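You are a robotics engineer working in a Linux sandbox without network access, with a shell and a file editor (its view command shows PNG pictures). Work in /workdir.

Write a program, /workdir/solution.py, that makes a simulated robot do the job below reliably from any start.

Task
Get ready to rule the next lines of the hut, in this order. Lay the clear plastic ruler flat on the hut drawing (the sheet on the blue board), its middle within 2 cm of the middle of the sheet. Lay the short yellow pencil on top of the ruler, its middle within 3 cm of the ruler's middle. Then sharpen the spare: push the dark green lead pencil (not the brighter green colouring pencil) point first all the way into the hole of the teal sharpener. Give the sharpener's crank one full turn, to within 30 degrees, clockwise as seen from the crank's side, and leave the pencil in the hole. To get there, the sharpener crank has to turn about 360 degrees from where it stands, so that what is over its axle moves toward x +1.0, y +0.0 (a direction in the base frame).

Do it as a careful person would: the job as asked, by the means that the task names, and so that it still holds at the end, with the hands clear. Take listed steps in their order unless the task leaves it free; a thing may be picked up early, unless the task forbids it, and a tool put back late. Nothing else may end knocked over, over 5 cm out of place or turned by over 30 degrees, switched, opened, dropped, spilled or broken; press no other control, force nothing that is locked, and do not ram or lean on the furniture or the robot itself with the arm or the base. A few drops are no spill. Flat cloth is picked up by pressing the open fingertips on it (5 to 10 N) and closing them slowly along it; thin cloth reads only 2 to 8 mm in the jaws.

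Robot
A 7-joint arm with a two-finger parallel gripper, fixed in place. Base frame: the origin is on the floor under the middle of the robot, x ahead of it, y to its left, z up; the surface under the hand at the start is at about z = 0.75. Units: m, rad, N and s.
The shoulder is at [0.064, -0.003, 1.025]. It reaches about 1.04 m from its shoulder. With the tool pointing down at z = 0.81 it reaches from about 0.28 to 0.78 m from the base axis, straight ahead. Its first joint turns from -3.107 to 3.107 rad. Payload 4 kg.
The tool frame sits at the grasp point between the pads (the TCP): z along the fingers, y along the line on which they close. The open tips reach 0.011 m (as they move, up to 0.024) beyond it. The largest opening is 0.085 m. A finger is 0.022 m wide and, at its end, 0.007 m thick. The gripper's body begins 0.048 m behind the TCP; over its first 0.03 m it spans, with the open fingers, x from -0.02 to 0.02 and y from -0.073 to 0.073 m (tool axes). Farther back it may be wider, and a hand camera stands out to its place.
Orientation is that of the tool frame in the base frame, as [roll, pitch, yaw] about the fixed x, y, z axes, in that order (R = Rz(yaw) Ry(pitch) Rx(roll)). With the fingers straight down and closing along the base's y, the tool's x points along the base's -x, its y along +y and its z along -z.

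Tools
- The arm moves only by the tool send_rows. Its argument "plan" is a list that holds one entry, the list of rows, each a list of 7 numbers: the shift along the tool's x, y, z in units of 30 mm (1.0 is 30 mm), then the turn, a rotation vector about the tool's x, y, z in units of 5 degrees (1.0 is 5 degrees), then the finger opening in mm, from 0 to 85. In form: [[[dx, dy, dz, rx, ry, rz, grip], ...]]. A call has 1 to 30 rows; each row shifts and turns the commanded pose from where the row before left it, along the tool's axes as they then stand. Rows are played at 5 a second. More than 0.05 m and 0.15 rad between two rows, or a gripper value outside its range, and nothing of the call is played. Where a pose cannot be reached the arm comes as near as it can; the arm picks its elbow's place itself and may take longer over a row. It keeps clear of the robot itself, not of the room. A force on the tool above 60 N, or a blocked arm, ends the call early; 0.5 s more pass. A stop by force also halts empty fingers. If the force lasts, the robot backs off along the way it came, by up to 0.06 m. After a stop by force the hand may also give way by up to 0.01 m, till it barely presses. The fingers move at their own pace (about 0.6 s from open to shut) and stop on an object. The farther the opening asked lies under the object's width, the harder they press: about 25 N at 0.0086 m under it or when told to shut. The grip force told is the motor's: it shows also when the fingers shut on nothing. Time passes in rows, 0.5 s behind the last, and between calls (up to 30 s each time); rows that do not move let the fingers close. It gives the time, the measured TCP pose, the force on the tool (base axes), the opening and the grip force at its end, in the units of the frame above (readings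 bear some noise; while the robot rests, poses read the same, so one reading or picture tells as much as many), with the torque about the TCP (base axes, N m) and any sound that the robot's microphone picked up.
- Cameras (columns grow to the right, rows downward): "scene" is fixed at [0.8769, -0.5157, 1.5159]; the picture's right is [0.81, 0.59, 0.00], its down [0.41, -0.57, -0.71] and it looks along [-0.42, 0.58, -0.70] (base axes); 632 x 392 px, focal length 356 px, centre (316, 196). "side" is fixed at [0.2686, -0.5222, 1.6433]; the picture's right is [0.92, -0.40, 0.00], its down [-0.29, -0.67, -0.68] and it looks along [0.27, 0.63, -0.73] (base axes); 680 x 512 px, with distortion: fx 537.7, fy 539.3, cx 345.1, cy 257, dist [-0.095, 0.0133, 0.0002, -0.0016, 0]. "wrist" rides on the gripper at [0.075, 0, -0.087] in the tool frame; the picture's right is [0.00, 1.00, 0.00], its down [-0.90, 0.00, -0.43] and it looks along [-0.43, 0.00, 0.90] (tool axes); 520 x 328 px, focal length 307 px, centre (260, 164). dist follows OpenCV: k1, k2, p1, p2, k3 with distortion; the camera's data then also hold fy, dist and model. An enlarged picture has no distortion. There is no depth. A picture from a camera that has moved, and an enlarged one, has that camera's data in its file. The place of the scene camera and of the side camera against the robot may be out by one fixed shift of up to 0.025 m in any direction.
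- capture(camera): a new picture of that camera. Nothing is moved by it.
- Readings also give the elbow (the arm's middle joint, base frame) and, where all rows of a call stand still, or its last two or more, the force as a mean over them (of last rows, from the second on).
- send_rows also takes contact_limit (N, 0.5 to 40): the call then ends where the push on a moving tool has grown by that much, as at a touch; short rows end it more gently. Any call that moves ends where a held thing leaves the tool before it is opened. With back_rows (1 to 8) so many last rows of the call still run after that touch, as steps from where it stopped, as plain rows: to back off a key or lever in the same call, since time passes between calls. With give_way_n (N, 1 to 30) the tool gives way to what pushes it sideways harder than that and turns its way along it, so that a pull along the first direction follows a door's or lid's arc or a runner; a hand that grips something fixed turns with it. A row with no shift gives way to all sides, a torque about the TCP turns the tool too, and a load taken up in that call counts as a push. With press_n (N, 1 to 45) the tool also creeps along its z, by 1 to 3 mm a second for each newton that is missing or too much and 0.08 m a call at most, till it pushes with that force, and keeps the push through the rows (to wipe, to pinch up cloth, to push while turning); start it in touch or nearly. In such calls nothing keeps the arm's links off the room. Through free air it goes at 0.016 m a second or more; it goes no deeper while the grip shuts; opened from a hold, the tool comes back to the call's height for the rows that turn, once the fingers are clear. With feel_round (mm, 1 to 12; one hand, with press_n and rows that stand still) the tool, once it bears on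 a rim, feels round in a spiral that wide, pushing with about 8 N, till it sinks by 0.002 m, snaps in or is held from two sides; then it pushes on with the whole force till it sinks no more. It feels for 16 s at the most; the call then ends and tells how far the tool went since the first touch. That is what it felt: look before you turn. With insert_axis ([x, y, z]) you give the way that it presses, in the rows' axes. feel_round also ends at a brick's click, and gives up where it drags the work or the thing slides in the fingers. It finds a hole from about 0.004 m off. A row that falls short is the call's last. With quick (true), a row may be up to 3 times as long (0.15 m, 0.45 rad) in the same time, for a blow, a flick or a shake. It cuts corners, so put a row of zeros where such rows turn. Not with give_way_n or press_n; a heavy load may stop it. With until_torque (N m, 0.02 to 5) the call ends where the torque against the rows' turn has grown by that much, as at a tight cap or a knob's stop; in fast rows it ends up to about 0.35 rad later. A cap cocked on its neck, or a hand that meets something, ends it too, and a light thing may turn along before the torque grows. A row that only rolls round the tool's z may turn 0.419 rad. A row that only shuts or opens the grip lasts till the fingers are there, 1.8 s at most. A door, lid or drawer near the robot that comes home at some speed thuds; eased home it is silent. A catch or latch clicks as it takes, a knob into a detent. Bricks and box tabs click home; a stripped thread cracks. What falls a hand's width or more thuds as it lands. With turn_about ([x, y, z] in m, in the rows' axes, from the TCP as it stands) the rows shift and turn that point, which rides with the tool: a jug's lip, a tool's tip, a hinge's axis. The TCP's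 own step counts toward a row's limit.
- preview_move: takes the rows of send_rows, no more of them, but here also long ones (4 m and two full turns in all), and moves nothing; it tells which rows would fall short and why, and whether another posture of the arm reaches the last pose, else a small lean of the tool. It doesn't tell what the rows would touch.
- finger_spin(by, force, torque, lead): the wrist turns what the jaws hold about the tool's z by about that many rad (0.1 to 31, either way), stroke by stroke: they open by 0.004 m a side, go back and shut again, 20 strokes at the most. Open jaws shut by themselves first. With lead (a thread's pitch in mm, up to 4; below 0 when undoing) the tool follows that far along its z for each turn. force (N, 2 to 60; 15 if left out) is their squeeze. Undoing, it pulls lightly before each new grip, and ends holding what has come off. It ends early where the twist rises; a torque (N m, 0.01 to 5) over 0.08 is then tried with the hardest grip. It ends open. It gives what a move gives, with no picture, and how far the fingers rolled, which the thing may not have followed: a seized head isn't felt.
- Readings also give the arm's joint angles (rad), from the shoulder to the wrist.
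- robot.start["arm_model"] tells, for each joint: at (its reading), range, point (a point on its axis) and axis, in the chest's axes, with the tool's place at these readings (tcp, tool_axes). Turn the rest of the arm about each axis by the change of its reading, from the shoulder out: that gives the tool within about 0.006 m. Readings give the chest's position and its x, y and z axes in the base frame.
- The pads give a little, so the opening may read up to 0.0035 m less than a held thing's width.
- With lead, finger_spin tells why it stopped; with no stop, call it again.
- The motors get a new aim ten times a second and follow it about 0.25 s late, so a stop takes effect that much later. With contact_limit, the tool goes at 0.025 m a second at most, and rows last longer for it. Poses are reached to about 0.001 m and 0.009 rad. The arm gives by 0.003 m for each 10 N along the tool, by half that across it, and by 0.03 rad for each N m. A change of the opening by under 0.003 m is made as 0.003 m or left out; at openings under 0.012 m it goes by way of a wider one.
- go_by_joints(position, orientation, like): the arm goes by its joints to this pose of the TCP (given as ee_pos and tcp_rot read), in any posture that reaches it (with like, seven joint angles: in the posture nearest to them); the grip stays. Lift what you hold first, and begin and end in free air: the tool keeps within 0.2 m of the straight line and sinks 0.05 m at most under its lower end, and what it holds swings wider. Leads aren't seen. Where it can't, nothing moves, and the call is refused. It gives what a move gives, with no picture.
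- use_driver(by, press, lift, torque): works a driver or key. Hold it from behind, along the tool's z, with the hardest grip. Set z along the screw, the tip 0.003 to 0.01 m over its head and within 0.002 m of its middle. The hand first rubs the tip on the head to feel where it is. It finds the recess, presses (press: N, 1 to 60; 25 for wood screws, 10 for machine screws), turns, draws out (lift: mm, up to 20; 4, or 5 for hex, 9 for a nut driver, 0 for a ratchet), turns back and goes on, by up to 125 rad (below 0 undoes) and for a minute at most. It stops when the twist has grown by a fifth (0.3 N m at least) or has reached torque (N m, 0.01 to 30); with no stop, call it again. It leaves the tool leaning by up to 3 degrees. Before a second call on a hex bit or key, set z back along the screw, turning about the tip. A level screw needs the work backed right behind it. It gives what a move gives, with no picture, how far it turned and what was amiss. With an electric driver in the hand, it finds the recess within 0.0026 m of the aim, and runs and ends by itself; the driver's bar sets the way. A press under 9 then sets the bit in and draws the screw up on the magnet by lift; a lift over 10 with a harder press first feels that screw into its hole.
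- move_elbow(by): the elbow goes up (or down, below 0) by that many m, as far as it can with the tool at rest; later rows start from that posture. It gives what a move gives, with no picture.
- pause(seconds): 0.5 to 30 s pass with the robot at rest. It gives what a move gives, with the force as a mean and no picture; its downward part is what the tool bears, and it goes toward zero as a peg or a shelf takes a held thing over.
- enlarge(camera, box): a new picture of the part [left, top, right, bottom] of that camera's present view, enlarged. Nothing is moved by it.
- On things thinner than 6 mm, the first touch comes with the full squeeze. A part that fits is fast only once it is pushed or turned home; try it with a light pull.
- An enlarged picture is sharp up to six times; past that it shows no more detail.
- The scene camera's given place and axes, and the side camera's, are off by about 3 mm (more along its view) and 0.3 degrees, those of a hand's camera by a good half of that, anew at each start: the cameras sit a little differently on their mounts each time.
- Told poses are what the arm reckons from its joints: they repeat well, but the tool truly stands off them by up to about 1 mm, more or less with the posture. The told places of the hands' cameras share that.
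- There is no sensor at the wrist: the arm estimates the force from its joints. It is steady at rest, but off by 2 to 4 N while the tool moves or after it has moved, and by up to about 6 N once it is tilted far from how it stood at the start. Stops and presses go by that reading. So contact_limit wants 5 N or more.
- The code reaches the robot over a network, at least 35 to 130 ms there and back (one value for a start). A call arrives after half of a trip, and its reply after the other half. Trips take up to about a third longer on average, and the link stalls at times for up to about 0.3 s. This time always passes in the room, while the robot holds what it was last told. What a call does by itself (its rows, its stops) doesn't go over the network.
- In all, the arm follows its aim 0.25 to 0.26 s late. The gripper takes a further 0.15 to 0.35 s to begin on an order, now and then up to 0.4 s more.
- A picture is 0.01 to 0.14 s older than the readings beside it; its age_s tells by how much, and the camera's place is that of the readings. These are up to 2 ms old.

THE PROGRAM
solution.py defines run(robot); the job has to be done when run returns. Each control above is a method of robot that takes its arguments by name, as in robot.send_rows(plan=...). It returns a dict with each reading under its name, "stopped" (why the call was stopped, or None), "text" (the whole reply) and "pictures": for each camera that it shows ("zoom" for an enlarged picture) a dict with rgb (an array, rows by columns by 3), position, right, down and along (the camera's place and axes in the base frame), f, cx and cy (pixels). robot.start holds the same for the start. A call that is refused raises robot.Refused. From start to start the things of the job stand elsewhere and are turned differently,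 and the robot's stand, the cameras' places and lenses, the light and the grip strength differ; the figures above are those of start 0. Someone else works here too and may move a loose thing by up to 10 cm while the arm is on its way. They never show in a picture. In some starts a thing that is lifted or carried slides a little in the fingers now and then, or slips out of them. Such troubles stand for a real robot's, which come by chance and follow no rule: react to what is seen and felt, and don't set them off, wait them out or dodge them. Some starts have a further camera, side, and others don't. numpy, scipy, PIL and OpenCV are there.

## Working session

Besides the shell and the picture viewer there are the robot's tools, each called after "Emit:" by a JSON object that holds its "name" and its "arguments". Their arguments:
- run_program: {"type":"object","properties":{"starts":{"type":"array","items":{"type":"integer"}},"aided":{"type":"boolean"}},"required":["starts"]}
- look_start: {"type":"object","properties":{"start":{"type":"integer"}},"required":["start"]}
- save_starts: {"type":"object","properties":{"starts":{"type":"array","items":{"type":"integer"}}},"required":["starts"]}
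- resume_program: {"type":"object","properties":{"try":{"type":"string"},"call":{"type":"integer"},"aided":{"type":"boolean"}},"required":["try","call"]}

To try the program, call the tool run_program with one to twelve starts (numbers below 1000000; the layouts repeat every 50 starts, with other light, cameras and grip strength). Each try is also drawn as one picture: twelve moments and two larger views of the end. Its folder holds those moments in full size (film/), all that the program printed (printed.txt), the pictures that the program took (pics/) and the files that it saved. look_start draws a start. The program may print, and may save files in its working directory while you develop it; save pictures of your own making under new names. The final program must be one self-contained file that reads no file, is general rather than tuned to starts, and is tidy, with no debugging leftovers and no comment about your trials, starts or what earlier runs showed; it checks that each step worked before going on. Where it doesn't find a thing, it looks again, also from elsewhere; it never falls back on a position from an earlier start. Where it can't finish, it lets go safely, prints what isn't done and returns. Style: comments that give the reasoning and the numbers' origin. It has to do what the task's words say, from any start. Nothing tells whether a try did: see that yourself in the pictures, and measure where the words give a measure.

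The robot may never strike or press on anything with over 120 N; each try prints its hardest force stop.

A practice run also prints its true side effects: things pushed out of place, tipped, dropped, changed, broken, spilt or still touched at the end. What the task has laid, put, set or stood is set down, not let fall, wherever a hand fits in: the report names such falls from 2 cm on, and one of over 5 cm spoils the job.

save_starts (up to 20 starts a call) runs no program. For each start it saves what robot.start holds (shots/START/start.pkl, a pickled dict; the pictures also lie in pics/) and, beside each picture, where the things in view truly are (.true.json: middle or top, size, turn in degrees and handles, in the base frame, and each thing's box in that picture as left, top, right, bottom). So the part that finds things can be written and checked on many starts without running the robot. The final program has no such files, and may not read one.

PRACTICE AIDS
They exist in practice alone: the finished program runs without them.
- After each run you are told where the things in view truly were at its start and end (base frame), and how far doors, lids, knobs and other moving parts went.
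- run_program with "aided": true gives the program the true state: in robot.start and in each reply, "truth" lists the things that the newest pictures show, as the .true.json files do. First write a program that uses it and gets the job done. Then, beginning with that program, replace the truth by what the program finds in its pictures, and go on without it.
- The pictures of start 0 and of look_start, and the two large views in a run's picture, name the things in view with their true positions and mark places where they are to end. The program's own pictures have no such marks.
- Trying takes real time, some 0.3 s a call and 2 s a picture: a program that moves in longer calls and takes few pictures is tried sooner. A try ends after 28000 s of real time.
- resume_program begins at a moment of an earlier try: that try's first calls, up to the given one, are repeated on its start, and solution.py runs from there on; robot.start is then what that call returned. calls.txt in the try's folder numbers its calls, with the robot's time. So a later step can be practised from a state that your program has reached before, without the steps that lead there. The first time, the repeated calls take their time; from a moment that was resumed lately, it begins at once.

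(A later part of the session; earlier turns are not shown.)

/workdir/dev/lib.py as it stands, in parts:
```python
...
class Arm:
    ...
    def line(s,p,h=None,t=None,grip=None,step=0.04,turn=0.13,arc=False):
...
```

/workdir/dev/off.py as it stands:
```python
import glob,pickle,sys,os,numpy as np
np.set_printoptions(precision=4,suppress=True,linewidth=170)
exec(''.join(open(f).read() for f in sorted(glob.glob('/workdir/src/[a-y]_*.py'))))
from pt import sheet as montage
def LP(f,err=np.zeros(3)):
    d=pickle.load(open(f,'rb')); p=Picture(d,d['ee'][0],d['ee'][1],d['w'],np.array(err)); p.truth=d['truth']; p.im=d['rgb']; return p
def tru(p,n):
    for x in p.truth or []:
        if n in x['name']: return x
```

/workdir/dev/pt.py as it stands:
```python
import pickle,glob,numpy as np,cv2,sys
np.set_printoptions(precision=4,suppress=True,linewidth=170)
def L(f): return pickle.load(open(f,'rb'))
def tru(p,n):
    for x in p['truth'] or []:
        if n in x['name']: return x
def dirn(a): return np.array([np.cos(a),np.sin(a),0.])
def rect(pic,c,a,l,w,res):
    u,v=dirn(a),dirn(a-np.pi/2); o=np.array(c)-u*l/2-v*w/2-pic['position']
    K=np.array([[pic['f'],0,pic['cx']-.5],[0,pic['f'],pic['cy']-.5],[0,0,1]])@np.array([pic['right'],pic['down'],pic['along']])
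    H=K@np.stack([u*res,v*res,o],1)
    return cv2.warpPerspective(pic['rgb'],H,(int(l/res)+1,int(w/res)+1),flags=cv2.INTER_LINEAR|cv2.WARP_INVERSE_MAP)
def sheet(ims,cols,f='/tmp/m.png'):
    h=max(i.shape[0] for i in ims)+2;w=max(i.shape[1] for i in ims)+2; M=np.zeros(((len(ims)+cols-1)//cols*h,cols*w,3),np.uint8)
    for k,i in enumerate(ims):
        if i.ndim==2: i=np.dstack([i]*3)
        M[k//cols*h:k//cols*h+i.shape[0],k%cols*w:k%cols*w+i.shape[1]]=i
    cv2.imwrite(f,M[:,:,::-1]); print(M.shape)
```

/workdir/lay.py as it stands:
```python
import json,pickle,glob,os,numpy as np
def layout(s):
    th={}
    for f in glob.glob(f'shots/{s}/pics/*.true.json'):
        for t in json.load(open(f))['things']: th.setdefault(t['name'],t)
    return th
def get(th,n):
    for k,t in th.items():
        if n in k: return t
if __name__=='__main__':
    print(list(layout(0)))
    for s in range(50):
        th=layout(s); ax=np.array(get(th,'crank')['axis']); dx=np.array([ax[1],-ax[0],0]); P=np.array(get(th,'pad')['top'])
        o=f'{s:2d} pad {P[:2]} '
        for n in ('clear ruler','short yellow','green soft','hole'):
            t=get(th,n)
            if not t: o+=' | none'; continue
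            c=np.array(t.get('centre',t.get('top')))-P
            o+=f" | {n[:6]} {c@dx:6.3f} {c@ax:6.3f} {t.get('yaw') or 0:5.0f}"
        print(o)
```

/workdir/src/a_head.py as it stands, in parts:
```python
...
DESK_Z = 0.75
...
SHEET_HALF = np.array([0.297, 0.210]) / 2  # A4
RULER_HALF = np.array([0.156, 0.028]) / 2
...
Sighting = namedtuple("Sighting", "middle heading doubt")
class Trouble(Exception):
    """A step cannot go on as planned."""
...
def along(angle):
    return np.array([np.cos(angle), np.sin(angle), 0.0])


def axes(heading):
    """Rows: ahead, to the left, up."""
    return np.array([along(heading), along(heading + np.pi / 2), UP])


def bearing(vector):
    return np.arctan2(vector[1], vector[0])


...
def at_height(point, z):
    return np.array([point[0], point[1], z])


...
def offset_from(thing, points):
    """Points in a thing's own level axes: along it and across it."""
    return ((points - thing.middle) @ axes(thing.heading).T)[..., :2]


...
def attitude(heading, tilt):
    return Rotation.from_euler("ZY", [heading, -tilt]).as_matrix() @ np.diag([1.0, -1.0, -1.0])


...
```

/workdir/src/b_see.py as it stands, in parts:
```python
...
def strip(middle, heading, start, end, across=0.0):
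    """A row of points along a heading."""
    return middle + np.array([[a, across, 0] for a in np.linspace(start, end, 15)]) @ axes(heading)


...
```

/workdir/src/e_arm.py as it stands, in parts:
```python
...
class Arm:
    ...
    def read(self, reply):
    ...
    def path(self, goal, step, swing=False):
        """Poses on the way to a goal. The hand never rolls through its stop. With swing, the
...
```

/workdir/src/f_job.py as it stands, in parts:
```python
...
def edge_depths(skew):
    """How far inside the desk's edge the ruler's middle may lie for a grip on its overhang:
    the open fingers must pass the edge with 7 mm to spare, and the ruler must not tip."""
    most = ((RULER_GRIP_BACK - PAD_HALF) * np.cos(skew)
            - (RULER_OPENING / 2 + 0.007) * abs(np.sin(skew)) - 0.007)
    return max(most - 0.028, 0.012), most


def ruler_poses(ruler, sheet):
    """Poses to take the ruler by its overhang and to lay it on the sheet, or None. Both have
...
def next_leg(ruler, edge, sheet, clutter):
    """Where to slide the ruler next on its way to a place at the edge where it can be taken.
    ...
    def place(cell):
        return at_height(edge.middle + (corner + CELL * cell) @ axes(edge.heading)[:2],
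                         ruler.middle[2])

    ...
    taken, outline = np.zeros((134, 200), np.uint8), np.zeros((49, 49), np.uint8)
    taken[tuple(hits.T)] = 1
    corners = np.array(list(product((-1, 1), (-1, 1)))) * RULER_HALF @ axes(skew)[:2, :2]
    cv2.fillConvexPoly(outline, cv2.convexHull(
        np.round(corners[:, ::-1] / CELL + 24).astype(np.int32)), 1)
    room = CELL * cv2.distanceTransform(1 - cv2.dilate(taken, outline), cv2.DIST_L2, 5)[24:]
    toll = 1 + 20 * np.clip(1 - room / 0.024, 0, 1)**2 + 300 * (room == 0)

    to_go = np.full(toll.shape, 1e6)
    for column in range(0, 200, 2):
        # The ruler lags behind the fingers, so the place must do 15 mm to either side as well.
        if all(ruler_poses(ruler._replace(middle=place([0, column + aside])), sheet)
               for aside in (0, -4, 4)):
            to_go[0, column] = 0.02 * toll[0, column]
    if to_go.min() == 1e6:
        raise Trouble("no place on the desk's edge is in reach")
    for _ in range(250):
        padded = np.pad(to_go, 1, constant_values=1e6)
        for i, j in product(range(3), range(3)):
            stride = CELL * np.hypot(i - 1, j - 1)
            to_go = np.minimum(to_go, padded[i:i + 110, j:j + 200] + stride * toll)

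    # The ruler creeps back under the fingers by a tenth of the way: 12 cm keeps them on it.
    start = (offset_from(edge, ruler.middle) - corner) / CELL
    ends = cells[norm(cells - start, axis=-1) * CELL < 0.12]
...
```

Emit:
{"name": "run_program", "arguments": {"starts": [0,19], "aided": true}}

```text
start 0: the program crashed; ended at 54 s after 33 calls; force stops 0; side effects: none; picture: runs/018_start0/film.png
truly, at the start (base frame, m): clear ruler middle [0.433, 0.156, 0.751], turned 0.0 degrees; green writing pad top [0.66, 0.498, 0.763], turned -90.0 degrees; short yellow pencil middle [0.376, 0.661, 0.754], turned -90.0 degrees; green soft lead pencil middle [0.342, -0.043, 0.754], turned -87.0 degrees; hole of the pencil sharpener top [0.65, -0.196, 0.824], turned -90.0 degrees; sharpener crank middle [0.65, -0.247, 0.8], turned to 0.0 degrees (shut 0.0, open 360.0)
truly, at the end (base frame, m): clear ruler middle [0.433, 0.156, 0.751], turned 0.0 degrees; green writing pad top [0.66, 0.498, 0.763], turned -90.0 degrees; short yellow pencil middle [0.376, 0.661, 0.754], turned -90.0 degrees; green soft lead pencil middle [0.342, -0.043, 0.754], turned -87.0 degrees; hole of the pencil sharpener top [0.65, -0.196, 0.824], turned -90.0 degrees; sharpener crank middle [0.65, -0.247, 0.8], turned to 0.0 degrees (shut 0.0, open 360.0); white eraser middle [0.58, 0.245, 0.756], turned -65.0 degrees; long set square middle [0.599, -0.066, 0.751], turned -86.0 degrees; even-sided set square middle [0.683, 0.064, 0.751], turned -86.0 degrees; protractor middle [0.686, 0.197, 0.751], turned -98.0 degrees; red coloured pencil middle [0.785, 0.119, 0.758], turned 89.0 degrees
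truly, parts that move: sharpener crank turns from 0 (shut) to 360 (open) degrees: 0 at the start, 0 to 0 on the way, 0 at the end; lamp shade turns from -50 (shut) to 50 (open) degrees: -0 at the start, -0 to -0 on the way, -0 at the end; shavings drawer slides from 0 (shut) to 50 (open) mm: 0 at the start, 0 to 0 on the way, 0 at the end; ink pad lid turns from 0 (shut) to 170 (open) degrees: 170 at the start, 170 to 170 on the way, 170 at the end
Traceback (most recent call last):
  File "solution.py", line 1322, in run
    try: _run(Spy(robot))
         ~~~~^^^^^^^^^^^^
  File "solution.py", line 1260, in run
    reason = job.persist(step, name, setbacks)
  File "solution.py", line 1234, in persist
    if step():
       ~~~~^^
  File "solution.py", line 1299, in g
    r=f(self,*a,**k)
  File "solution.py", line 1012, in lay_ruler
    self.slide_ruler(ruler, next_leg(ruler, self.edge, self.sheet, self.obstacles()))
                            ~~~~~~~~^^^^^^^^^^^^^^^^^^^^^^^^^^^^^^^^^^^^^^^^^^^^^^^^
  File "solution.py", line 799, in next_leg
    if all(ruler_poses(ruler._replace(middle=place([0, column + aside])), sheet)
       ~~~^^^^^^^^^^^^^^^^^^^^^^^^^^^^^^^^^^^^^^^^^^^^^^^^^^^^^^^^^^^^^^^^^^^^^^
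  File "solution.py", line 799, in <genexpr>
    if all(ruler_poses(ruler._replace(middle=place([0, column + aside])), sheet)
                                             ~~~~~^^^^^^^^^^^^^^^^^^^^^
  File "solution.py", line 782, in place
    return at_height(edge.middle + (corner + CELL * cell) @ axes(edge.heading)[:2],
                                             ~~~~~^~~~~~
TypeError: can't multiply sequence by non-int of type 'float'

start 19: the program crashed; ended at 58 s after 33 calls; force stops 0; side effects: none; picture: runs/018_start19/film.png
truly, at the start (base frame, m): clear ruler middle [0.259, 0.599, 0.751], turned 0.0 degrees; green writing pad top [0.61, 0.548, 0.763], turned -90.0 degrees; short yellow pencil middle [0.444, 0.464, 0.754], turned -90.0 degrees; green soft lead pencil middle [0.324, 0.07, 0.754], turned 76.0 degrees; hole of the pencil sharpener top [0.6, -0.146, 0.824], turned -90.0 degrees; sharpener crank middle [0.6, -0.197, 0.8], turned to 0.0 degrees (shut 0.0, open 360.0); long set square middle [0.549, -0.016, 0.751], turned -86.0 degrees; shavings drawer middle [0.6, -0.136, 0.768], slid to 0.0 (shut 0.0, open 0.05); even-sided set square middle [0.633, 0.114, 0.751], turned -86.0 degrees; green wax crayon middle [0.783, -0.036, 0.759], turned 0.0 degrees; brown wax crayon middle [0.783, -0.082, 0.759], turned 2.0 degrees; blue wax crayon middle [0.787, -0.059, 0.759], turned -2.0 degrees; red wax crayon middle [0.783, 0.01, 0.759], turned -2.0 degrees; yellow wax crayon middle [0.787, -0.013, 0.759], turned 2.0 degrees; pink wax crayon middle [0.787, -0.105, 0.759], turned 0.0 degrees; orange crayon tray middle [0.785, -0.05, 0.757], turned -90.0 degrees
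truly, at the end (base frame, m): clear ruler middle [0.259, 0.599, 0.751], turned 0.0 degrees; green writing pad top [0.61, 0.548, 0.763], turned -90.0 degrees; short yellow pencil middle [0.444, 0.464, 0.754], turned -90.0 degrees; green soft lead pencil middle [0.324, 0.07, 0.754], turned 76.0 degrees; hole of the pencil sharpener top [0.6, -0.146, 0.824], turned -90.0 degrees; sharpener crank middle [0.6, -0.197, 0.8], turned to 0.0 degrees (shut 0.0, open 360.0); drawing of the hut middle [0.605, 0.55, 0.763], its own corners [[0.71, 0.401, 0.763], [0.71, 0.698, 0.763], [0.5, 0.698, 0.763], [0.5, 0.401, 0.763]], 100% lying open; green writing pad middle [0.61, 0.548, 0.761], turned 93.0 degrees; blue lap board middle [0.618, 0.549, 0.755], turned 91.0 degrees; white eraser middle [0.53, 0.295, 0.756], turned -65.0 degrees
truly, parts that move: sharpener crank turns from 0 (shut) to 360 (open) degrees: 0 at the start, 0 to 0 on the way, 0 at the end; shavings drawer slides from 0 (shut) to 50 (open) mm: 0 at the start, 0 to 0 on the way, 0 at the end; lamp shade turns from -50 (shut) to 50 (open) degrees: -0 at the start, -0 to -0 on the way, -0 at the end; ink pad lid turns from 0 (shut) to 170 (open) degrees: 170 at the start, 170 to 170 on the way, 170 at the end
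Traceback (most recent call last):
  File "solution.py", line 1322, in run
    try: _run(Spy(robot))
         ~~~~^^^^^^^^^^^^
  File "solution.py", line 1260, in run
    reason = job.persist(step, name, setbacks)
  File "solution.py", line 1234, in persist
    if step():
       ~~~~^^
  File "solution.py", line 1299, in g
    r=f(self,*a,**k)
  File "solution.py", line 1012, in lay_ruler
    self.slide_ruler(ruler, next_leg(ruler, self.edge, self.sheet, self.obstacles()))
                            ~~~~~~~~^^^^^^^^^^^^^^^^^^^^^^^^^^^^^^^^^^^^^^^^^^^^^^^^
  File "solution.py", line 799, in next_leg
    if all(ruler_poses(ruler._replace(middle=place([0, column + aside])), sheet)
       ~~~^^^^^^^^^^^^^^^^^^^^^^^^^^^^^^^^^^^^^^^^^^^^^^^^^^^^^^^^^^^^^^^^^^^^^^
  File "solution.py", line 799, in <genexpr>
    if all(ruler_poses(ruler._replace(middle=place([0, column + aside])), sheet)
                                             ~~~~~^^^^^^^^^^^^^^^^^^^^^
  File "solution.py", line 782, in place
    return at_height(edge.middle + (corner + CELL * cell) @ axes(edge.heading)[:2],
                                             ~~~~~^~~~~~
TypeError: can't multiply sequence by non-int of type 'float'
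```

```bash
cd /workdir; python - <<'EOF'
s=open('src/a_head.py').read()
s=s.replace('''    return Rotation.from_euler("ZY", [heading, -tilt]).as_matrix() @ np.diag([1.0, -1.0, -1.0])
''','''    """The tool's axes as columns."""
    cos, sin = np.cos(tilt), np.sin(tilt)
    return axes(heading).T @ np.array([[cos, 0, sin], [0, -1, 0], [sin, 0, -cos]])
''')
open('src/a_head.py','w').write(s)
s=open('src/f_job.py').read()
i=s.index("    to_go = np.full(toll.shape"); j=s.index("    for _ in range(250)")
s=s[:i]+'''    takeable = np.array([ruler_poses(ruler._replace(middle=place(cell)), sheet) is not None
                         for cell in cells[0]], np.uint8)
    # The ruler won't follow exactly, so the place must do 16 mm to either side as well.
    takeable = cv2.erode(takeable[None], np.ones((1, 9), np.uint8))[0] > 0
    if not takeable.any():
        raise Trouble("no place on the desk's edge is in reach")
    to_go = np.full(toll.shape, 1e6)
    to_go[0, takeable] = 0.02 * toll[0, takeable]
'''+s[j:]
open('src/f_job.py','w').write(s)
EOF
cat > /tmp/t.py <<'EOF'
import sys,time; sys.path[:0]=['dev','.']
from off import *
from lay import layout,get
rng=np.random.default_rng(0); ims=[]
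def box(T,half):
    return np.vstack([strip(T.middle,T.heading+k*np.pi/2,-half[k%2]*f,half[k%2]*f,half[1-k%2]) for k in range(4) for f in (1,.96,.93)])
for s in range(50):
    th=layout(s); ax=np.array(get(th,'crank')['axis']); hn=bearing(ax); dx=along(hn-np.pi/2); pad=np.array(get(th,'pad')['top']); S=Sighting(pad-0.005*dx+0.002*ax,hn,0)
    T={n:Sighting(np.array(get(th,n)['centre']),radians(get(th,n)['yaw']),0) for n in ('clear ruler','short yellow','green soft')}
    edge=Sighting(at_height((pad@dx-0.41)*dx,DESK_Z),hn-np.pi/2,0)
    cl=np.vstack([box(S,SHEET_HALF+.003),box(T['short yellow'],(.043,.004)),box(T['green soft'],(.075,.004)),box(Sighting(pad-0.08*dx-0.253*ax,hn-np.pi/2-radians(65),0),(.018,.01)),box(Sighting(pad-0.06*dx-0.54*ax,hn,0),(.09,.04))])
    r=T['clear ruler']; path=[r]; t=time.time()
    for k in range(8):
        lo,hi=edge_depths(r.heading-edge.heading); P=ruler_poses(r,S)
        if P and offset_from(edge,r.middle)[0]<hi: break
        to=next_leg(r,edge,S,cl); d=to-r.middle; r=r._replace(middle=r.middle+d*max(0,0.92-0.003/norm(d))); path.append(r)
    def clear(c): return norm(np.maximum(np.abs(offset_from(c,cl))-RULER_HALF,0),axis=1).min()
    m=min([clear(a._replace(middle=a.middle+(b.middle-a.middle)*k)) for a,b in zip(path,path[1:]) for k in np.linspace(0,1,20)]+[9])
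    print(f'{s}: legs {len(path)-1} tilt {np.degrees(P[0].tilt):.0f} clear {clear(path[0])*1000:.0f}->{m*1000:.0f} {(time.time()-t)/max(1,len(path)-1):.1f}s',end=' | ' if s%4<3 else '\n')
    im=np.zeros((150,300,3),np.uint8); px=lambda p:(lambda o:np.c_[240-o[:,1]*300,130-o[:,0]*300].astype(int))(offset_from(edge,np.atleast_2d(p)))
    for q in px(cl): cv2.circle(im,tuple(q.tolist()),0,(255,255,255))
    for c in path:
        for q in px(box(c,RULER_HALF)): cv2.circle(im,tuple(q.tolist()),0,(255,80,0))
    cv2.line(im,(0,130),(300,130),(0,90,255)); cv2.putText(im,str(s),(2,12),0,.4,(0,255,0)); ims.append(im[:,:260])
montage(ims,6)
EOF
python /tmp/t.py; grep -v ' pic$' runs/018_start0/log.txt | cut -c1-200
```

```text
0: legs 2 tilt 4 clear 87->87 0.1s | 1: legs 1 tilt 4 clear 121->121 0.1s | 2: legs 2 tilt 6 clear 109->109 0.1s | 3: legs 2 tilt 4 clear 74->74 0.1s
4: legs 3 tilt 6 clear 14->14 0.2s | 5: legs 2 tilt 4 clear 123->123 0.1s | 6: legs 1 tilt 4 clear 61->56 0.1s | 7: legs 2 tilt 6 clear 48->48 0.1s
8: legs 1 tilt 6 clear 70->70 0.1s | 9: legs 1 tilt 14 clear 160->160 0.3s | 10: legs 2 tilt 4 clear 31->31 0.1s | 11: legs 2 tilt 6 clear 28->28 0.1s
12: legs 2 tilt 14 clear 32->32 0.3s | 13: legs 1 tilt 6 clear 47->47 0.2s | 14: legs 1 tilt 6 clear 102->102 0.2s | 15: legs 2 tilt 4 clear 46->46 0.1s
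16: legs 2 tilt 4 clear 29->27 0.1s | 17: legs 2 tilt 4 clear 149->149 0.1s | 18: legs 2 tilt 4 clear 29->29 0.2s | 19: legs 1 tilt 4 clear 129->129 0.2s
20: legs 1 tilt 6 clear 94->94 0.2s | 21: legs 1 tilt 4 clear 186->186 0.1s | 22: legs 2 tilt 4 clear 22->22 0.1s | 23: legs 2 tilt 6 clear 78->78 0.1s
24: legs 3 tilt 18 clear 62->23 0.3s | 25: legs 2 tilt 4 clear 19->19 0.1s | 26: legs 2 tilt 6 clear 66->66 0.2s | 27: legs 1 tilt 4 clear 83->83 0.1s
28: legs 2 tilt 4 clear 19->19 0.1s | 29: legs 1 tilt 4 clear 152->152 0.1s | 30: legs 8 tilt 4 clear 37->28 0.1s | 31: legs 2 tilt 4 clear 36->36 0.1s
32: legs 4 tilt 4 clear 19->19 0.1s | 33: legs 2 tilt 4 clear 72->72 0.1s | 34: legs 1 tilt 6 clear 50->50 0.1s | 35: legs 2 tilt 4 clear 81->81 0.1s
36: legs 2 tilt 4 clear 75->75 0.1s | 37: legs 1 tilt 4 clear 158->158 0.1s | 38: legs 1 tilt 14 clear 87->87 0.3s | 39: legs 2 tilt 4 clear 20->20 0.1s
40: legs 2 tilt 4 clear 72->72 0.1s | 41: legs 2 tilt 18 clear 22->22 0.4s | 42: legs 2 tilt 4 clear 27->27 0.1s | 43: legs 1 tilt 4 clear 115->115 0.1s
44: legs 1 tilt 4 clear 111->76 0.1s | 45: legs 1 tilt 6 clear 46->46 0.1s | 46: legs 3 tilt 4 clear 23->23 0.1s | 47: legs 1 tilt 6 clear 60->60 0.1s
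48: legs 2 tilt 18 clear 35->35 0.4s | 49: legs 1 tilt 4 clear 50->50 0.1s | (1368, 1572, 3)
* get_bearings
  1 7s go_b  [0.3121 0.3861 1.0509] F [-2 -1  2] w 85.0 q [ 1.   0.2 -0.   1.6 -0.   1.1  0. ] 
* survey
  2 8s send 5 [0.1559 0.4521 1.0517] F [ 1 -2  0] w 85.0 q [ 1.2  0.3 -0.2  1.6  0.1  1.2 -0.1] 
  4 11s send 7 [0.3685 0.342  1.0496] F [-2  0  0] w 85.0 q [ 0.8  0.2  0.   1.6 -0.   1.1  0. ] 
      >> green writing  ([0.66, 0.498, 0.761], 93.0, 0, None) in tool [257.4 112.7 337.1]
      >> green writing  ([0.66, 0.498, 0.763], -90.0, None, None) in tool [257.7 112.7 335.1]
      >> green writing  ([0.66, 0.498, 0.761], 93.0, 0, None) in tool [257.4 112.7 337.1]
  6 13s send 7 [0.4987 0.1424 1.0514] F [-1  0  1] w 85.0 q [ 0.5  0.2  0.3  1.6 -0.1  1.2  0.1] 
      >> green writing  ([0.66, 0.498, 0.763], -90.0, None, None) in tool [ 208.2 -288.   330.7]
  8 15s send 7 [ 0.512  -0.0963  1.0526] F [-1  2  2] w 85.0 q [ 0.2  0.3  0.5  1.6 -0.1  1.2  0.1] 
  10 17s send 7 [ 0.4021 -0.3081  1.0512] F [-2  2 -1] w 85.0 q [-0.2  0.3  0.7  1.6 -0.2  1.2  0.2] 
  12 18s send 4 [ 0.4015 -0.4358  1.0363] F [-2 -1 -1] w 85.0 q [-0.4  0.2  0.7  1.9 -0.4  0.5  0.4] 
  14 20s send 7 [ 0.5563 -0.2416  1.035 ] F [-3  0 -1] w 85.0 q [-0.   0.2  0.5  1.9 -0.3  0.4  0.3] 
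  16 23s send 7 [ 0.6112 -0.0009  1.036 ] F [-2  0  0] w 85.0 q [ 0.3  0.2  0.4  1.9 -0.3  0.4  0.2] 
  18 25s send 7 [0.5557 0.2421 1.0368] F [-1 -1  0] w 85.0 q [ 0.6  0.2  0.2  1.9 -0.1  0.4  0.1] 
      >> green writing  ([0.66, 0.498, 0.761], 93.0, 0, None) in tool [  -0.3 -181.5  345.7]
      >> green writing  ([0.66, 0.498, 0.763], -90.0, None, None) in tool [   0.9 -181.5  344.1]
      >> green writing  ([0.66, 0.498, 0.761], 93.0, 0, None) in tool [  -0.3 -181.5  345.7]
  20 28s send 7 [0.4009 0.436  1.0353] F [-1 -1  0] w 85.0 q [ 1.   0.2  0.1  1.9 -0.   0.4  0. ] 
      >> green writing  ([0.66, 0.498, 0.763], -90.0, None, None) in tool [  2.2 164.3 343.7]
      >> green writing  ([0.66, 0.498, 0.761], 93.0, 0, None) in tool [  1.  164.3 345.3]
      >> green writing  ([0.66, 0.498, 0.763], -90.0, None, None) in tool [  2.2 164.3 343.7]
      >> green writing  ([0.66, 0.498, 0.761], 93.0, 0, None) in tool [  1.  164.3 345.3]
  22 30s send 7 [0.1755 0.5412 1.0352] F [-2 -2  0] w 85.0 q [ 1.3  0.2 -0.1  1.9  0.1  0.4 -0.1] 
      >> green writing  ([0.66, 0.498, 0.763], -90.0, None, None) in tool [-117.8  483.   252. ]
  24 34s send 10 [0.4726 0.3504 1.0988] F [-2  0  0] w 85.0 q [ 0.8  0.1  0.1  1.8 -0.   0.5  0. ] 
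      >> green writing  ([0.66, 0.498, 0.761], 93.0, 0, None) in tool [-47.2   8.  410.8]
      >> green writing  ([0.66, 0.498, 0.763], -90.0, None, None) in tool [-45.9   8.  409.3]
      >> green writing  ([0.66, 0.498, 0.761], 93.0, 0, None) in tool [-47.2   8.  410.8]
= find sheet [0.6529 0.5001 0.763 ] 89.9 doubt 0.19 err [-2.1 -7.1] -3.1
* measure_sharpener
  26 38s send 15 [ 0.6051 -0.1708  0.9851] F [-3  1  0] w 85.0 q [ 0.   0.5  0.5  1.4 -0.3  1.   0.3] 
      >> green writing  ([0.66, 0.498, 0.763], -90.0, None, None) in tool [-197.5 -652.8  185.5]
= find sharpener [ 0.6486 -0.1885  0.814 ] 0.0 doubt 0.05
  28 43s send 16 [ 0.6494 -0.1184  0.9626] F [-2  1 -1] w 85.0 q [0.1 0.8 0.2 1.1 0.3 1.3 1.5] 
  30 49s send 25 [ 0.6497 -0.2424  0.9685] F [ 0 -1  1] w 85.0 q [-0.4  1.1  0.5  0.4 -0.8  1.9 -1. ] 
= measure_sharpener (Sighting(middle=array([ 0.6505, -0.1465,  0.824 ]), heading=np.float64(1.5614318394802273), doubt=np.float64(0.3862459267440416)), array([0.0006, 0.0007, 0.0012]), Sighting(middle
* lay_ruler
  32 54s send 17 [0.3883 0.1395 0.9471] F [-2  0  0] w 85.0 q [ 0.7  0.1  0.3  2.2 -0.   0.7  0. ] 
= find ruler [0.4317 0.1572 0.751 ] -1.5 doubt 0.56 err [ 1.3 -1.2] -1.5
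Traceback (most recent call last):
  File "solution.py", line 1322, in run
    try: _run(Spy(robot))
         ~~~~^^^^^^^^^^^^
  File "solution.py", line 1260, in run
    reason = job.persist(step, name, setbacks)
  File "solution.py", line 1234, in persist
    if step():
       ~~~~^^
  File "solution.py", line 1299, in g
    r=f(self,*a,**k)
  File "solution.py", line 1012, in lay_ruler
    self.slide_ruler(ruler, next_leg(ruler, self.edge, self.sheet, self.obstacles()))
                            ~~~~~~~~^^^^^^^^^^^^^^^^^^^^^^^^^^^^^^^^^^^^^^^^^^^^^^^^
  File "solution.py", line 799, in next_leg
    if all(ruler_poses(ruler._replace(middle=place([0, column + aside])), sheet)
       ~~~^^^^^^^^^^^^^^^^^^^^^^^^^^^^^^^^^^^^^^^^^^^^^^^^^^^^^^^^^^^^^^^^^^^^^^
  File "solution.py", line 799, in <genexpr>
    if all(ruler_poses(ruler._replace(middle=place([0, column + aside])), sheet)
                                             ~~~~~^^^^^^^^^^^^^^^^^^^^^
  File "solution.py", line 782, in place
    return at_height(edge.middle + (corner + CELL * cell) @ axes(edge.heading)[:2],
                                             ~~~~~^~~~~~
TypeError: can't multiply sequence by non-int of type 'float'
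```

View /tmp/m.png

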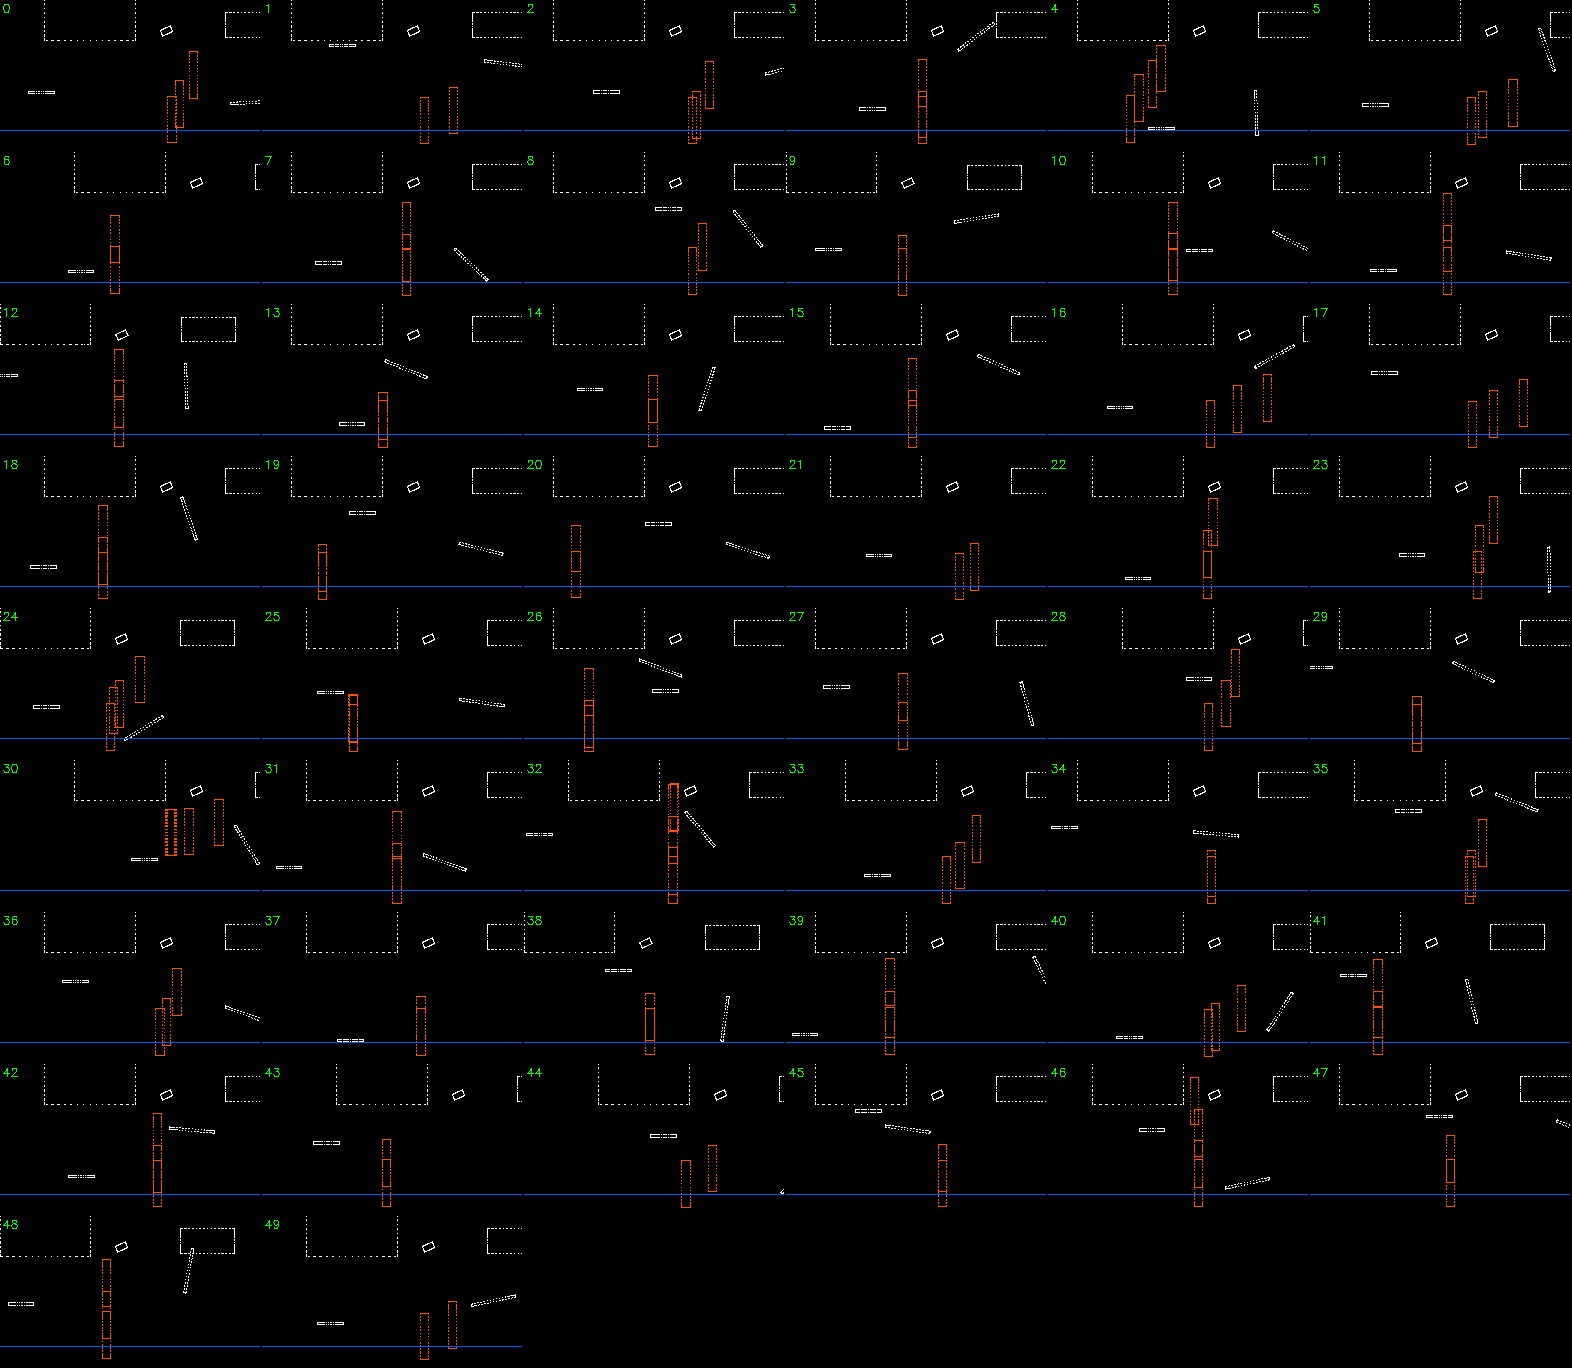

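```bash
cd /workdir && ls && cat mk.sh && wc -l src/*.py && cat src/a_head.py src/b_see.py
```

```text
__pycache__
dev
grid.py
last.sh
lay.py
lg.sh
mk.sh
mont.py
pics
pin.py
runs
shots
solution.py
src
start0
summ.py
tri.py
#!/bin/bash
cd /workdir; cat src/[a-z]_*.py > solution.py; python -m py_compile solution.py && wc -l solution.py
  158 src/a_head.py
  187 src/b_see.py
  149 src/c_see2.py
  106 src/d_sharp.py
  141 src/e_arm.py
  525 src/f_job.py
   60 src/z_spy.py
 1326 total
"""Lay the ruler on the drawing and the yellow pencil on it, then sharpen the green pencil.

Everything is found with the wrist camera. Each step is a loop of looking, acting and looking
again, so a thing that was moved or has slipped is simply found and taken anew.
Lengths are in metres and angles in radians, in the base frame unless said otherwise.
"""
from collections import namedtuple
from itertools import combinations, product

import cv2
import numpy as np
from numpy import radians
from numpy.linalg import norm
from scipy.optimize import least_squares
from scipy.spatial.transform import Rotation

UP = np.array([0.0, 0.0, 1.0])

# Heights and sizes of the things, measured in pictures and by touch. Heights only guide the
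# eye and the approach: the last millimetres are always felt.
DESK_Z = 0.75
SHEET_Z = DESK_Z + 0.013  # board, pad and paper
SHEET_HALF = np.array([0.297, 0.210]) / 2  # A4
RULER_HALF = np.array([0.156, 0.028]) / 2
RULER_THICK = 0.002
PENCIL_RADIUS = 0.0035  # hexagonal, 7 mm over the flats
GREEN_LENGTH = 0.150
GREEN_PAINT = 0.134  # the rest is the bare point
YELLOW_PAINT = 0.078  # with the pale base of its point
HOLE_Z = DESK_Z + 0.074
HOLE_DEPTH = 0.049  # from the metal disc on the sharpener's front
CRANK_RADIUS = 0.035
CRANK_ARM_BACK = 0.092  # behind that disc
HANDLE_BACK = 0.112  # where the fingers take the handle, clear of the crank's arm
HANDLE_WIDTH = 0.0137

# The arm, from its description and its arm_model.
SHOULDER = np.array([0.06, 0.0, 1.025])
UPPER_ARM, FOREARM, WRIST_TO_TCP = 0.4208, 0.3143, 0.3095
PAD_HALF = 0.011  # half a finger's width
OPEN = 0.085
CAMERA = np.array([0.075, 0.0, -0.087])  # in tool axes
WHOLE_FRAME = (0, 0, 520, 328)
ABOVE_FINGERS = (92, 0, 428, 212)  # the part of the frame that open fingers leave free
ABOVE_FINGERS_SLANT = radians(-15)  # its middle ray, against the fingers' direction

# The tool's pose. heading: where the camera's side points; tilt: fingers leaning that way.
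Pose = namedtuple("Pose", "at heading tilt")
# A thing as seen. doubt is at most 1 where it was seen whole and looks as it should.
Sighting = namedtuple("Sighting", "middle heading doubt")


class Trouble(Exception):
    """A step cannot go on as planned."""


# ---------------------------------------------------------------------------- geometry

def along(angle):
    return np.array([np.cos(angle), np.sin(angle), 0.0])


def axes(heading):
    """Rows: ahead, to the left, up."""
    return np.array([along(heading), along(heading + np.pi / 2), UP])


def bearing(vector):
    return np.arctan2(vector[1], vector[0])


def wrap(angle, period=2 * np.pi):
    return (angle + period / 2) % period - period / 2


def at_height(point, z):
    return np.array([point[0], point[1], z])


def apart(a, b):
    """Distance as seen from above."""
    return norm((a - b)[:2])


def offset_from(thing, points):
    """Points in a thing's own level axes: along it and across it."""
    return ((points - thing.middle) @ axes(thing.heading).T)[..., :2]


def covers(thing, half, points):
    return np.all(np.abs(offset_from(thing, points)) < half, axis=-1)


def tip_length(opening):
    """How far the fingertips reach beyond the TCP: they swing forward as they close."""
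    return np.interp(opening, [0.008, 0.028, 0.04, 0.06, OPEN],
                     [0.024, 0.0233, 0.0219, 0.0186, 0.0107])


def attitude(heading, tilt):
    """The tool's axes as columns."""
    cos, sin = np.cos(tilt), np.sin(tilt)
    return axes(heading).T @ np.array([[cos, 0, sin], [0, -1, 0], [sin, 0, -cos]])


def raised(pose, by):
    return pose._replace(at=pose.at + by * UP)


def shoulder_to_wrist(pose):
    return pose.at - WRIST_TO_TCP * attitude(pose.heading, pose.tilt)[:, 2] - SHOULDER


def plain_posture(pose):
    """Turn, shoulder, elbow, wrist bend and roll that reach a pose with the elbow upward."""
    wrist = shoulder_to_wrist(pose)
    span = np.clip(norm(wrist), 0.2, UPPER_ARM + FOREARM - 1e-6)
    elbow = np.arccos((span**2 - UPPER_ARM**2 - FOREARM**2) / (2 * UPPER_ARM * FOREARM))
    shoulder = (np.arctan2(norm(wrist[:2]), wrist[2])
                - np.arctan2(FOREARM * np.sin(elbow), UPPER_ARM + FOREARM * np.cos(elbow)))
    turn = bearing(wrist)
    forearm = np.sin(shoulder + elbow) * along(turn) + np.cos(shoulder + elbow) * UP
    bend = np.arccos(forearm @ attitude(pose.heading, pose.tilt)[:, 2])
    return turn, shoulder, elbow, bend, wrap(pose.heading - turn)


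def in_reach(*poses):
    """Whether the joints stay a little inside their ranges (elbow 0.04 to 2.53, bend 2.04,
    roll 3.05) and the upper arm leans forward: upright, it leaves the elbow free to swing."""
    for pose in poses:
        _, shoulder, elbow, bend, roll = plain_posture(pose)
        if not (shoulder > 0.08 and 0.36 < elbow < 2.48 and bend < 1.95 and abs(roll) < 2.85):
            return False
    return True


def tips_at(point, heading, tilt, opening):
    """The pose with the fingertips' middle over a point and their lowest edge at its height."""
    fingers = attitude(heading, tilt)[:, 2]
    return Pose(point - tip_length(opening) * fingers + PAD_HALF * abs(np.sin(tilt)) * UP,
                heading, tilt)


def camera_at(point, heading, tilt):
    return Pose(point - attitude(heading, tilt) @ CAMERA, heading, tilt)


def tilts(wish, low=-40, high=60):
    """Tilts in steps of 2 degrees, those nearest to the wished one (in degrees) first."""
    return radians(sorted(range(low, high + 1, 2), key=lambda tilt: abs(tilt - wish)))


def first(options, what):
    for option in options:
        return option
    raise Trouble(f"{what} is out of reach")


# ---------------------------------------------------------------------------- pictures

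class Picture:
    """A wrist picture with its projection and a mask of what the fingers leave clear."""

    def __init__(self, data, tcp, turn, opening, camera_error):
        self.rgb = np.asarray(data["rgb"], np.float32)
        self.turn = turn
        self.eye = np.array(data["position"], float) + turn @ camera_error
        lens = np.array([[data["f"], 0, data["cx"] - 0.5],
                         [0, data["f"], data["cy"] - 0.5], [0, 0, 1]])
        self.matrix = lens @ np.array([data["right"], data["down"], data["along"]])
        # In logarithms, contrasts are the same at any exposure; the 8 calms grain in the dark.
        self.log = np.log(self.rgb + 8)
        self.smooth = cv2.GaussianBlur(self.log, (0, 0), 0.7)
        self.clear = np.ones(self.log.shape[:2], np.uint8)
        gap, tip = opening / 2, tip_length(opening)
        pad = product((-0.013, 0.013), (gap, gap + 0.013), (tip + 0.001, tip - 0.04))
        knuckle = product((-0.021, 0.021), (gap + 0.004, gap + 0.055), (tip - 0.037, -0.055))
        for corners, side in product((list(pad), list(knuckle)), (1, -1)):
            self.fill(self.clear, tcp + (np.array(corners) * [1, side, 1]) @ turn.T, 0)

    def project(self, points):
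        rays = (points - self.eye) @ self.matrix.T
        return rays[..., :2] / rays[..., 2:]

    def locate(self, pixels, z):
        rays = np.c_[pixels, np.ones(len(pixels))] @ np.linalg.inv(self.matrix).T
        return self.eye + rays * (z - self.eye[2]) / rays[:, 2:]

    def fill(self, mask, points, value):
        """Paint the outline of a convex body into a mask."""
        outline = cv2.convexHull(self.project(points).round().astype(np.int32))
        cv2.fillConvexPoly(mask, outline, value)

    def colour(self, points):
        """Median logarithmic colour at these places, or NaN where none of them is in view."""
        u, v = self.project(points).round().astype(int).T
        rows, columns = self.clear.shape
        inside = (u >= 0) & (u < columns) & (v >= 0) & (v < rows)
        u, v = u[inside], v[inside]
        seen = self.smooth[v, u][self.clear[v, u] > 0]
        return np.median(seen, axis=0) if len(seen) else np.full(3, np.nan)

    def plan(self, z):
        """All that the picture shows of the level plane at height z."""
        rows, columns = self.clear.shape
        heading = bearing(self.turn[:, 0])
        corners = self.locate(list(product((0, columns), (0, rows))), z) @ axes(heading).T
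        low, high = corners.min(axis=0), corners.max(axis=0)
        return Plan(self, self.smooth, (low + high) / 2 @ axes(heading), heading,
                    np.minimum(high - low, 1.2)[:2] / 2, 0.001)


class Plan:
    """A picture redrawn as seen from straight above; columns count along the heading."""

    def __init__(self, picture, image, middle, heading, half, step):
        count = np.round(np.array(half) / step).astype(int)
        self.steps = step * axes(heading)[:2]
        self.origin = middle - count @ self.steps
        warp = picture.matrix @ np.vstack([self.steps, self.origin - picture.eye]).T
        size = tuple(int(n) for n in 2 * count + 1)
        self.log = cv2.warpPerspective(image, warp, size, borderMode=cv2.BORDER_REPLICATE,
                                       flags=cv2.INTER_LINEAR | cv2.WARP_INVERSE_MAP)
        self.clear = cv2.warpPerspective(picture.clear, warp, size,
                                         flags=cv2.INTER_NEAREST | cv2.WARP_INVERSE_MAP)

    def place(self, pixels):
        return self.origin + pixels @ self.steps

    def points(self, mask):
        return self.place(np.argwhere(mask & (self.clear > 0))[:, ::-1])

    def patches(self, mask, least):
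        """The connected parts of a mask with at least so many pixels, as masks."""
        count, labels, stats, _ = cv2.connectedComponentsWithStats(
            (mask & (self.clear > 0)).astype(np.uint8))
        return [labels == k for k in range(1, count) if stats[k, cv2.CC_STAT_AREA] >= least]


def disc(size):
    return cv2.getStructuringElement(cv2.MORPH_ELLIPSE, (size, size))


def narrow(image, size):
    """By how much things narrower than size (pixels) rise over what is round them."""
    return cv2.morphologyEx(image, cv2.MORPH_TOPHAT, disc(size))


def measure_stick(points):
    """Middle, heading, length and mean width of a long patch of millimetre pixels."""
    heading = bearing(np.linalg.eigh(np.cov(points[:, :2].T))[1][:, 1])
    ahead, across = offset_from(Sighting(points.mean(axis=0), heading, 0), points).T
    low, high = np.percentile(ahead, [0.5, 99.5])
    length = high - low + 0.0015
    middle = points.mean(axis=0) + (low + high) / 2 * along(heading)
    return middle, heading, length, np.sqrt(12) * across.std()


def strip(middle, heading, start, end, across=0.0):
    """A row of points along a heading."""
    return middle + np.array([[a, across, 0] for a in np.linspace(start, end, 15)]) @ axes(heading)


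def by_doubt(sightings):
    return sorted(sightings, key=lambda sighting: sighting.doubt)


# ---------------------------------------------------------------------------- pencils

def green_paint(log):
    """High on green; low on teal and blue, where blue is as strong as green."""
    red, green, blue = np.moveaxis(log, -1, 0)
    return np.minimum(green - red, 3 * (green - blue))


def yellow_paint(log):
    """High on yellow, also where the dark desk makes the camera overexpose it to white."""
    return log[..., 1] - 0.5 * log[..., 2]


def painted_sticks(picture, z, paint, least):
    """Middle, heading, length and width of each pencil-thin patch of a paint."""
    plan = picture.plan(z)
    ridge = narrow(paint(plan.log), 15)
    # A third of the nearby peak keeps the ruler's ticks and the desk's grain off a pencil.
    mask = ridge > np.maximum(least, cv2.dilate(ridge, disc(21)) / 3)
    mask = cv2.morphologyEx(mask.astype(np.uint8), cv2.MORPH_CLOSE, disc(5)) > 0
    sticks = (measure_stick(plan.points(patch)) for patch in plan.patches(mask, 120))
    return [stick for stick in sticks if stick[2] > 0.025 and 0.004 < stick[3] < 0.013]


def stick_doubt(picture, stick, painted):
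    """A pencil is 8 mm wide, shows both its ends, and lies on nearly grey ground: desk or
    paper, with ratios of 1.6 between colours at most, against 1.9 or more in the trays."""
    middle, heading, length, width = stick
    ground = [picture.colour(strip(middle, heading, -length / 2, length / 2, across))
              for across in (-0.016, -0.01, 0.01, 0.016)]
    beyond = [picture.colour(strip(middle, way, length / 2 + 0.005, length / 2 + 0.007))
              for way in (heading, heading + np.pi)]
    return max(abs(length - painted) / 0.011, abs(width - 0.008) / 0.003,
               np.nan_to_num(np.ptp(ground, axis=1)).max() / 0.6,
               1.2 if np.isnan(beyond).any() else 0)


def yellow_pencils(picture, z):
    found = []
    for stick in painted_sticks(picture, z, yellow_paint, 0.13):
        middle, heading, length, _ = stick
        # The top may glare white, so any one of the three upper facets will do.
        red, green, blue = np.transpose(
            [picture.colour(strip(middle, heading, -0.3 * length, 0.3 * length, across))
             for across in (-0.003, 0, 0.003)])
        if np.any((green - blue - np.abs(red - green) > 0.04) & (green > np.log(110))):
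            found.append(Sighting(middle, heading, stick_doubt(picture, stick, YELLOW_PAINT)))
    return found


def bare_wood(picture, end, heading):
    """How much the place just beyond a pencil's paint looks like a point: light, and unlike
    the ground beside it. Either sign alone fails where the pencil overhangs the pale floor."""
    tip, left, right = (picture.colour(strip(end, heading, 0.002, 0.007, across))
                        for across in (0, 0.008, -0.008))
    return tip[0] + 2 * min(np.abs(tip - left).max(), np.abs(tip - right).max())


def green_pencils(picture, z):
    """The heading is that of the point."""
    found = []
    for stick in painted_sticks(picture, z, green_paint, 0.2):
        middle, heading, length, _ = stick
        red, green, blue = picture.colour(strip(middle, heading, -0.3 * length, 0.3 * length))
        # Green over blue is about 1.3 on the lead pencil and 2 on the colouring pencil.
        if not (green > red and 0 < green - blue < np.log(1.65)):
            continue
        ahead, behind = (bare_wood(picture, middle + length / 2 * along(way), way)
                         for way in (heading, heading + np.pi))
        if behind > ahead:
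            heading += np.pi
        doubt = max(stick_doubt(picture, stick, GREEN_PAINT),
                    0 if abs(ahead - behind) > 0.4 else 1.5)
        point = middle + (length / 2 + GREEN_LENGTH - GREEN_PAINT) * along(heading)
        found.append(Sighting(point - GREEN_LENGTH / 2 * along(heading), heading, doubt))
    return found
```

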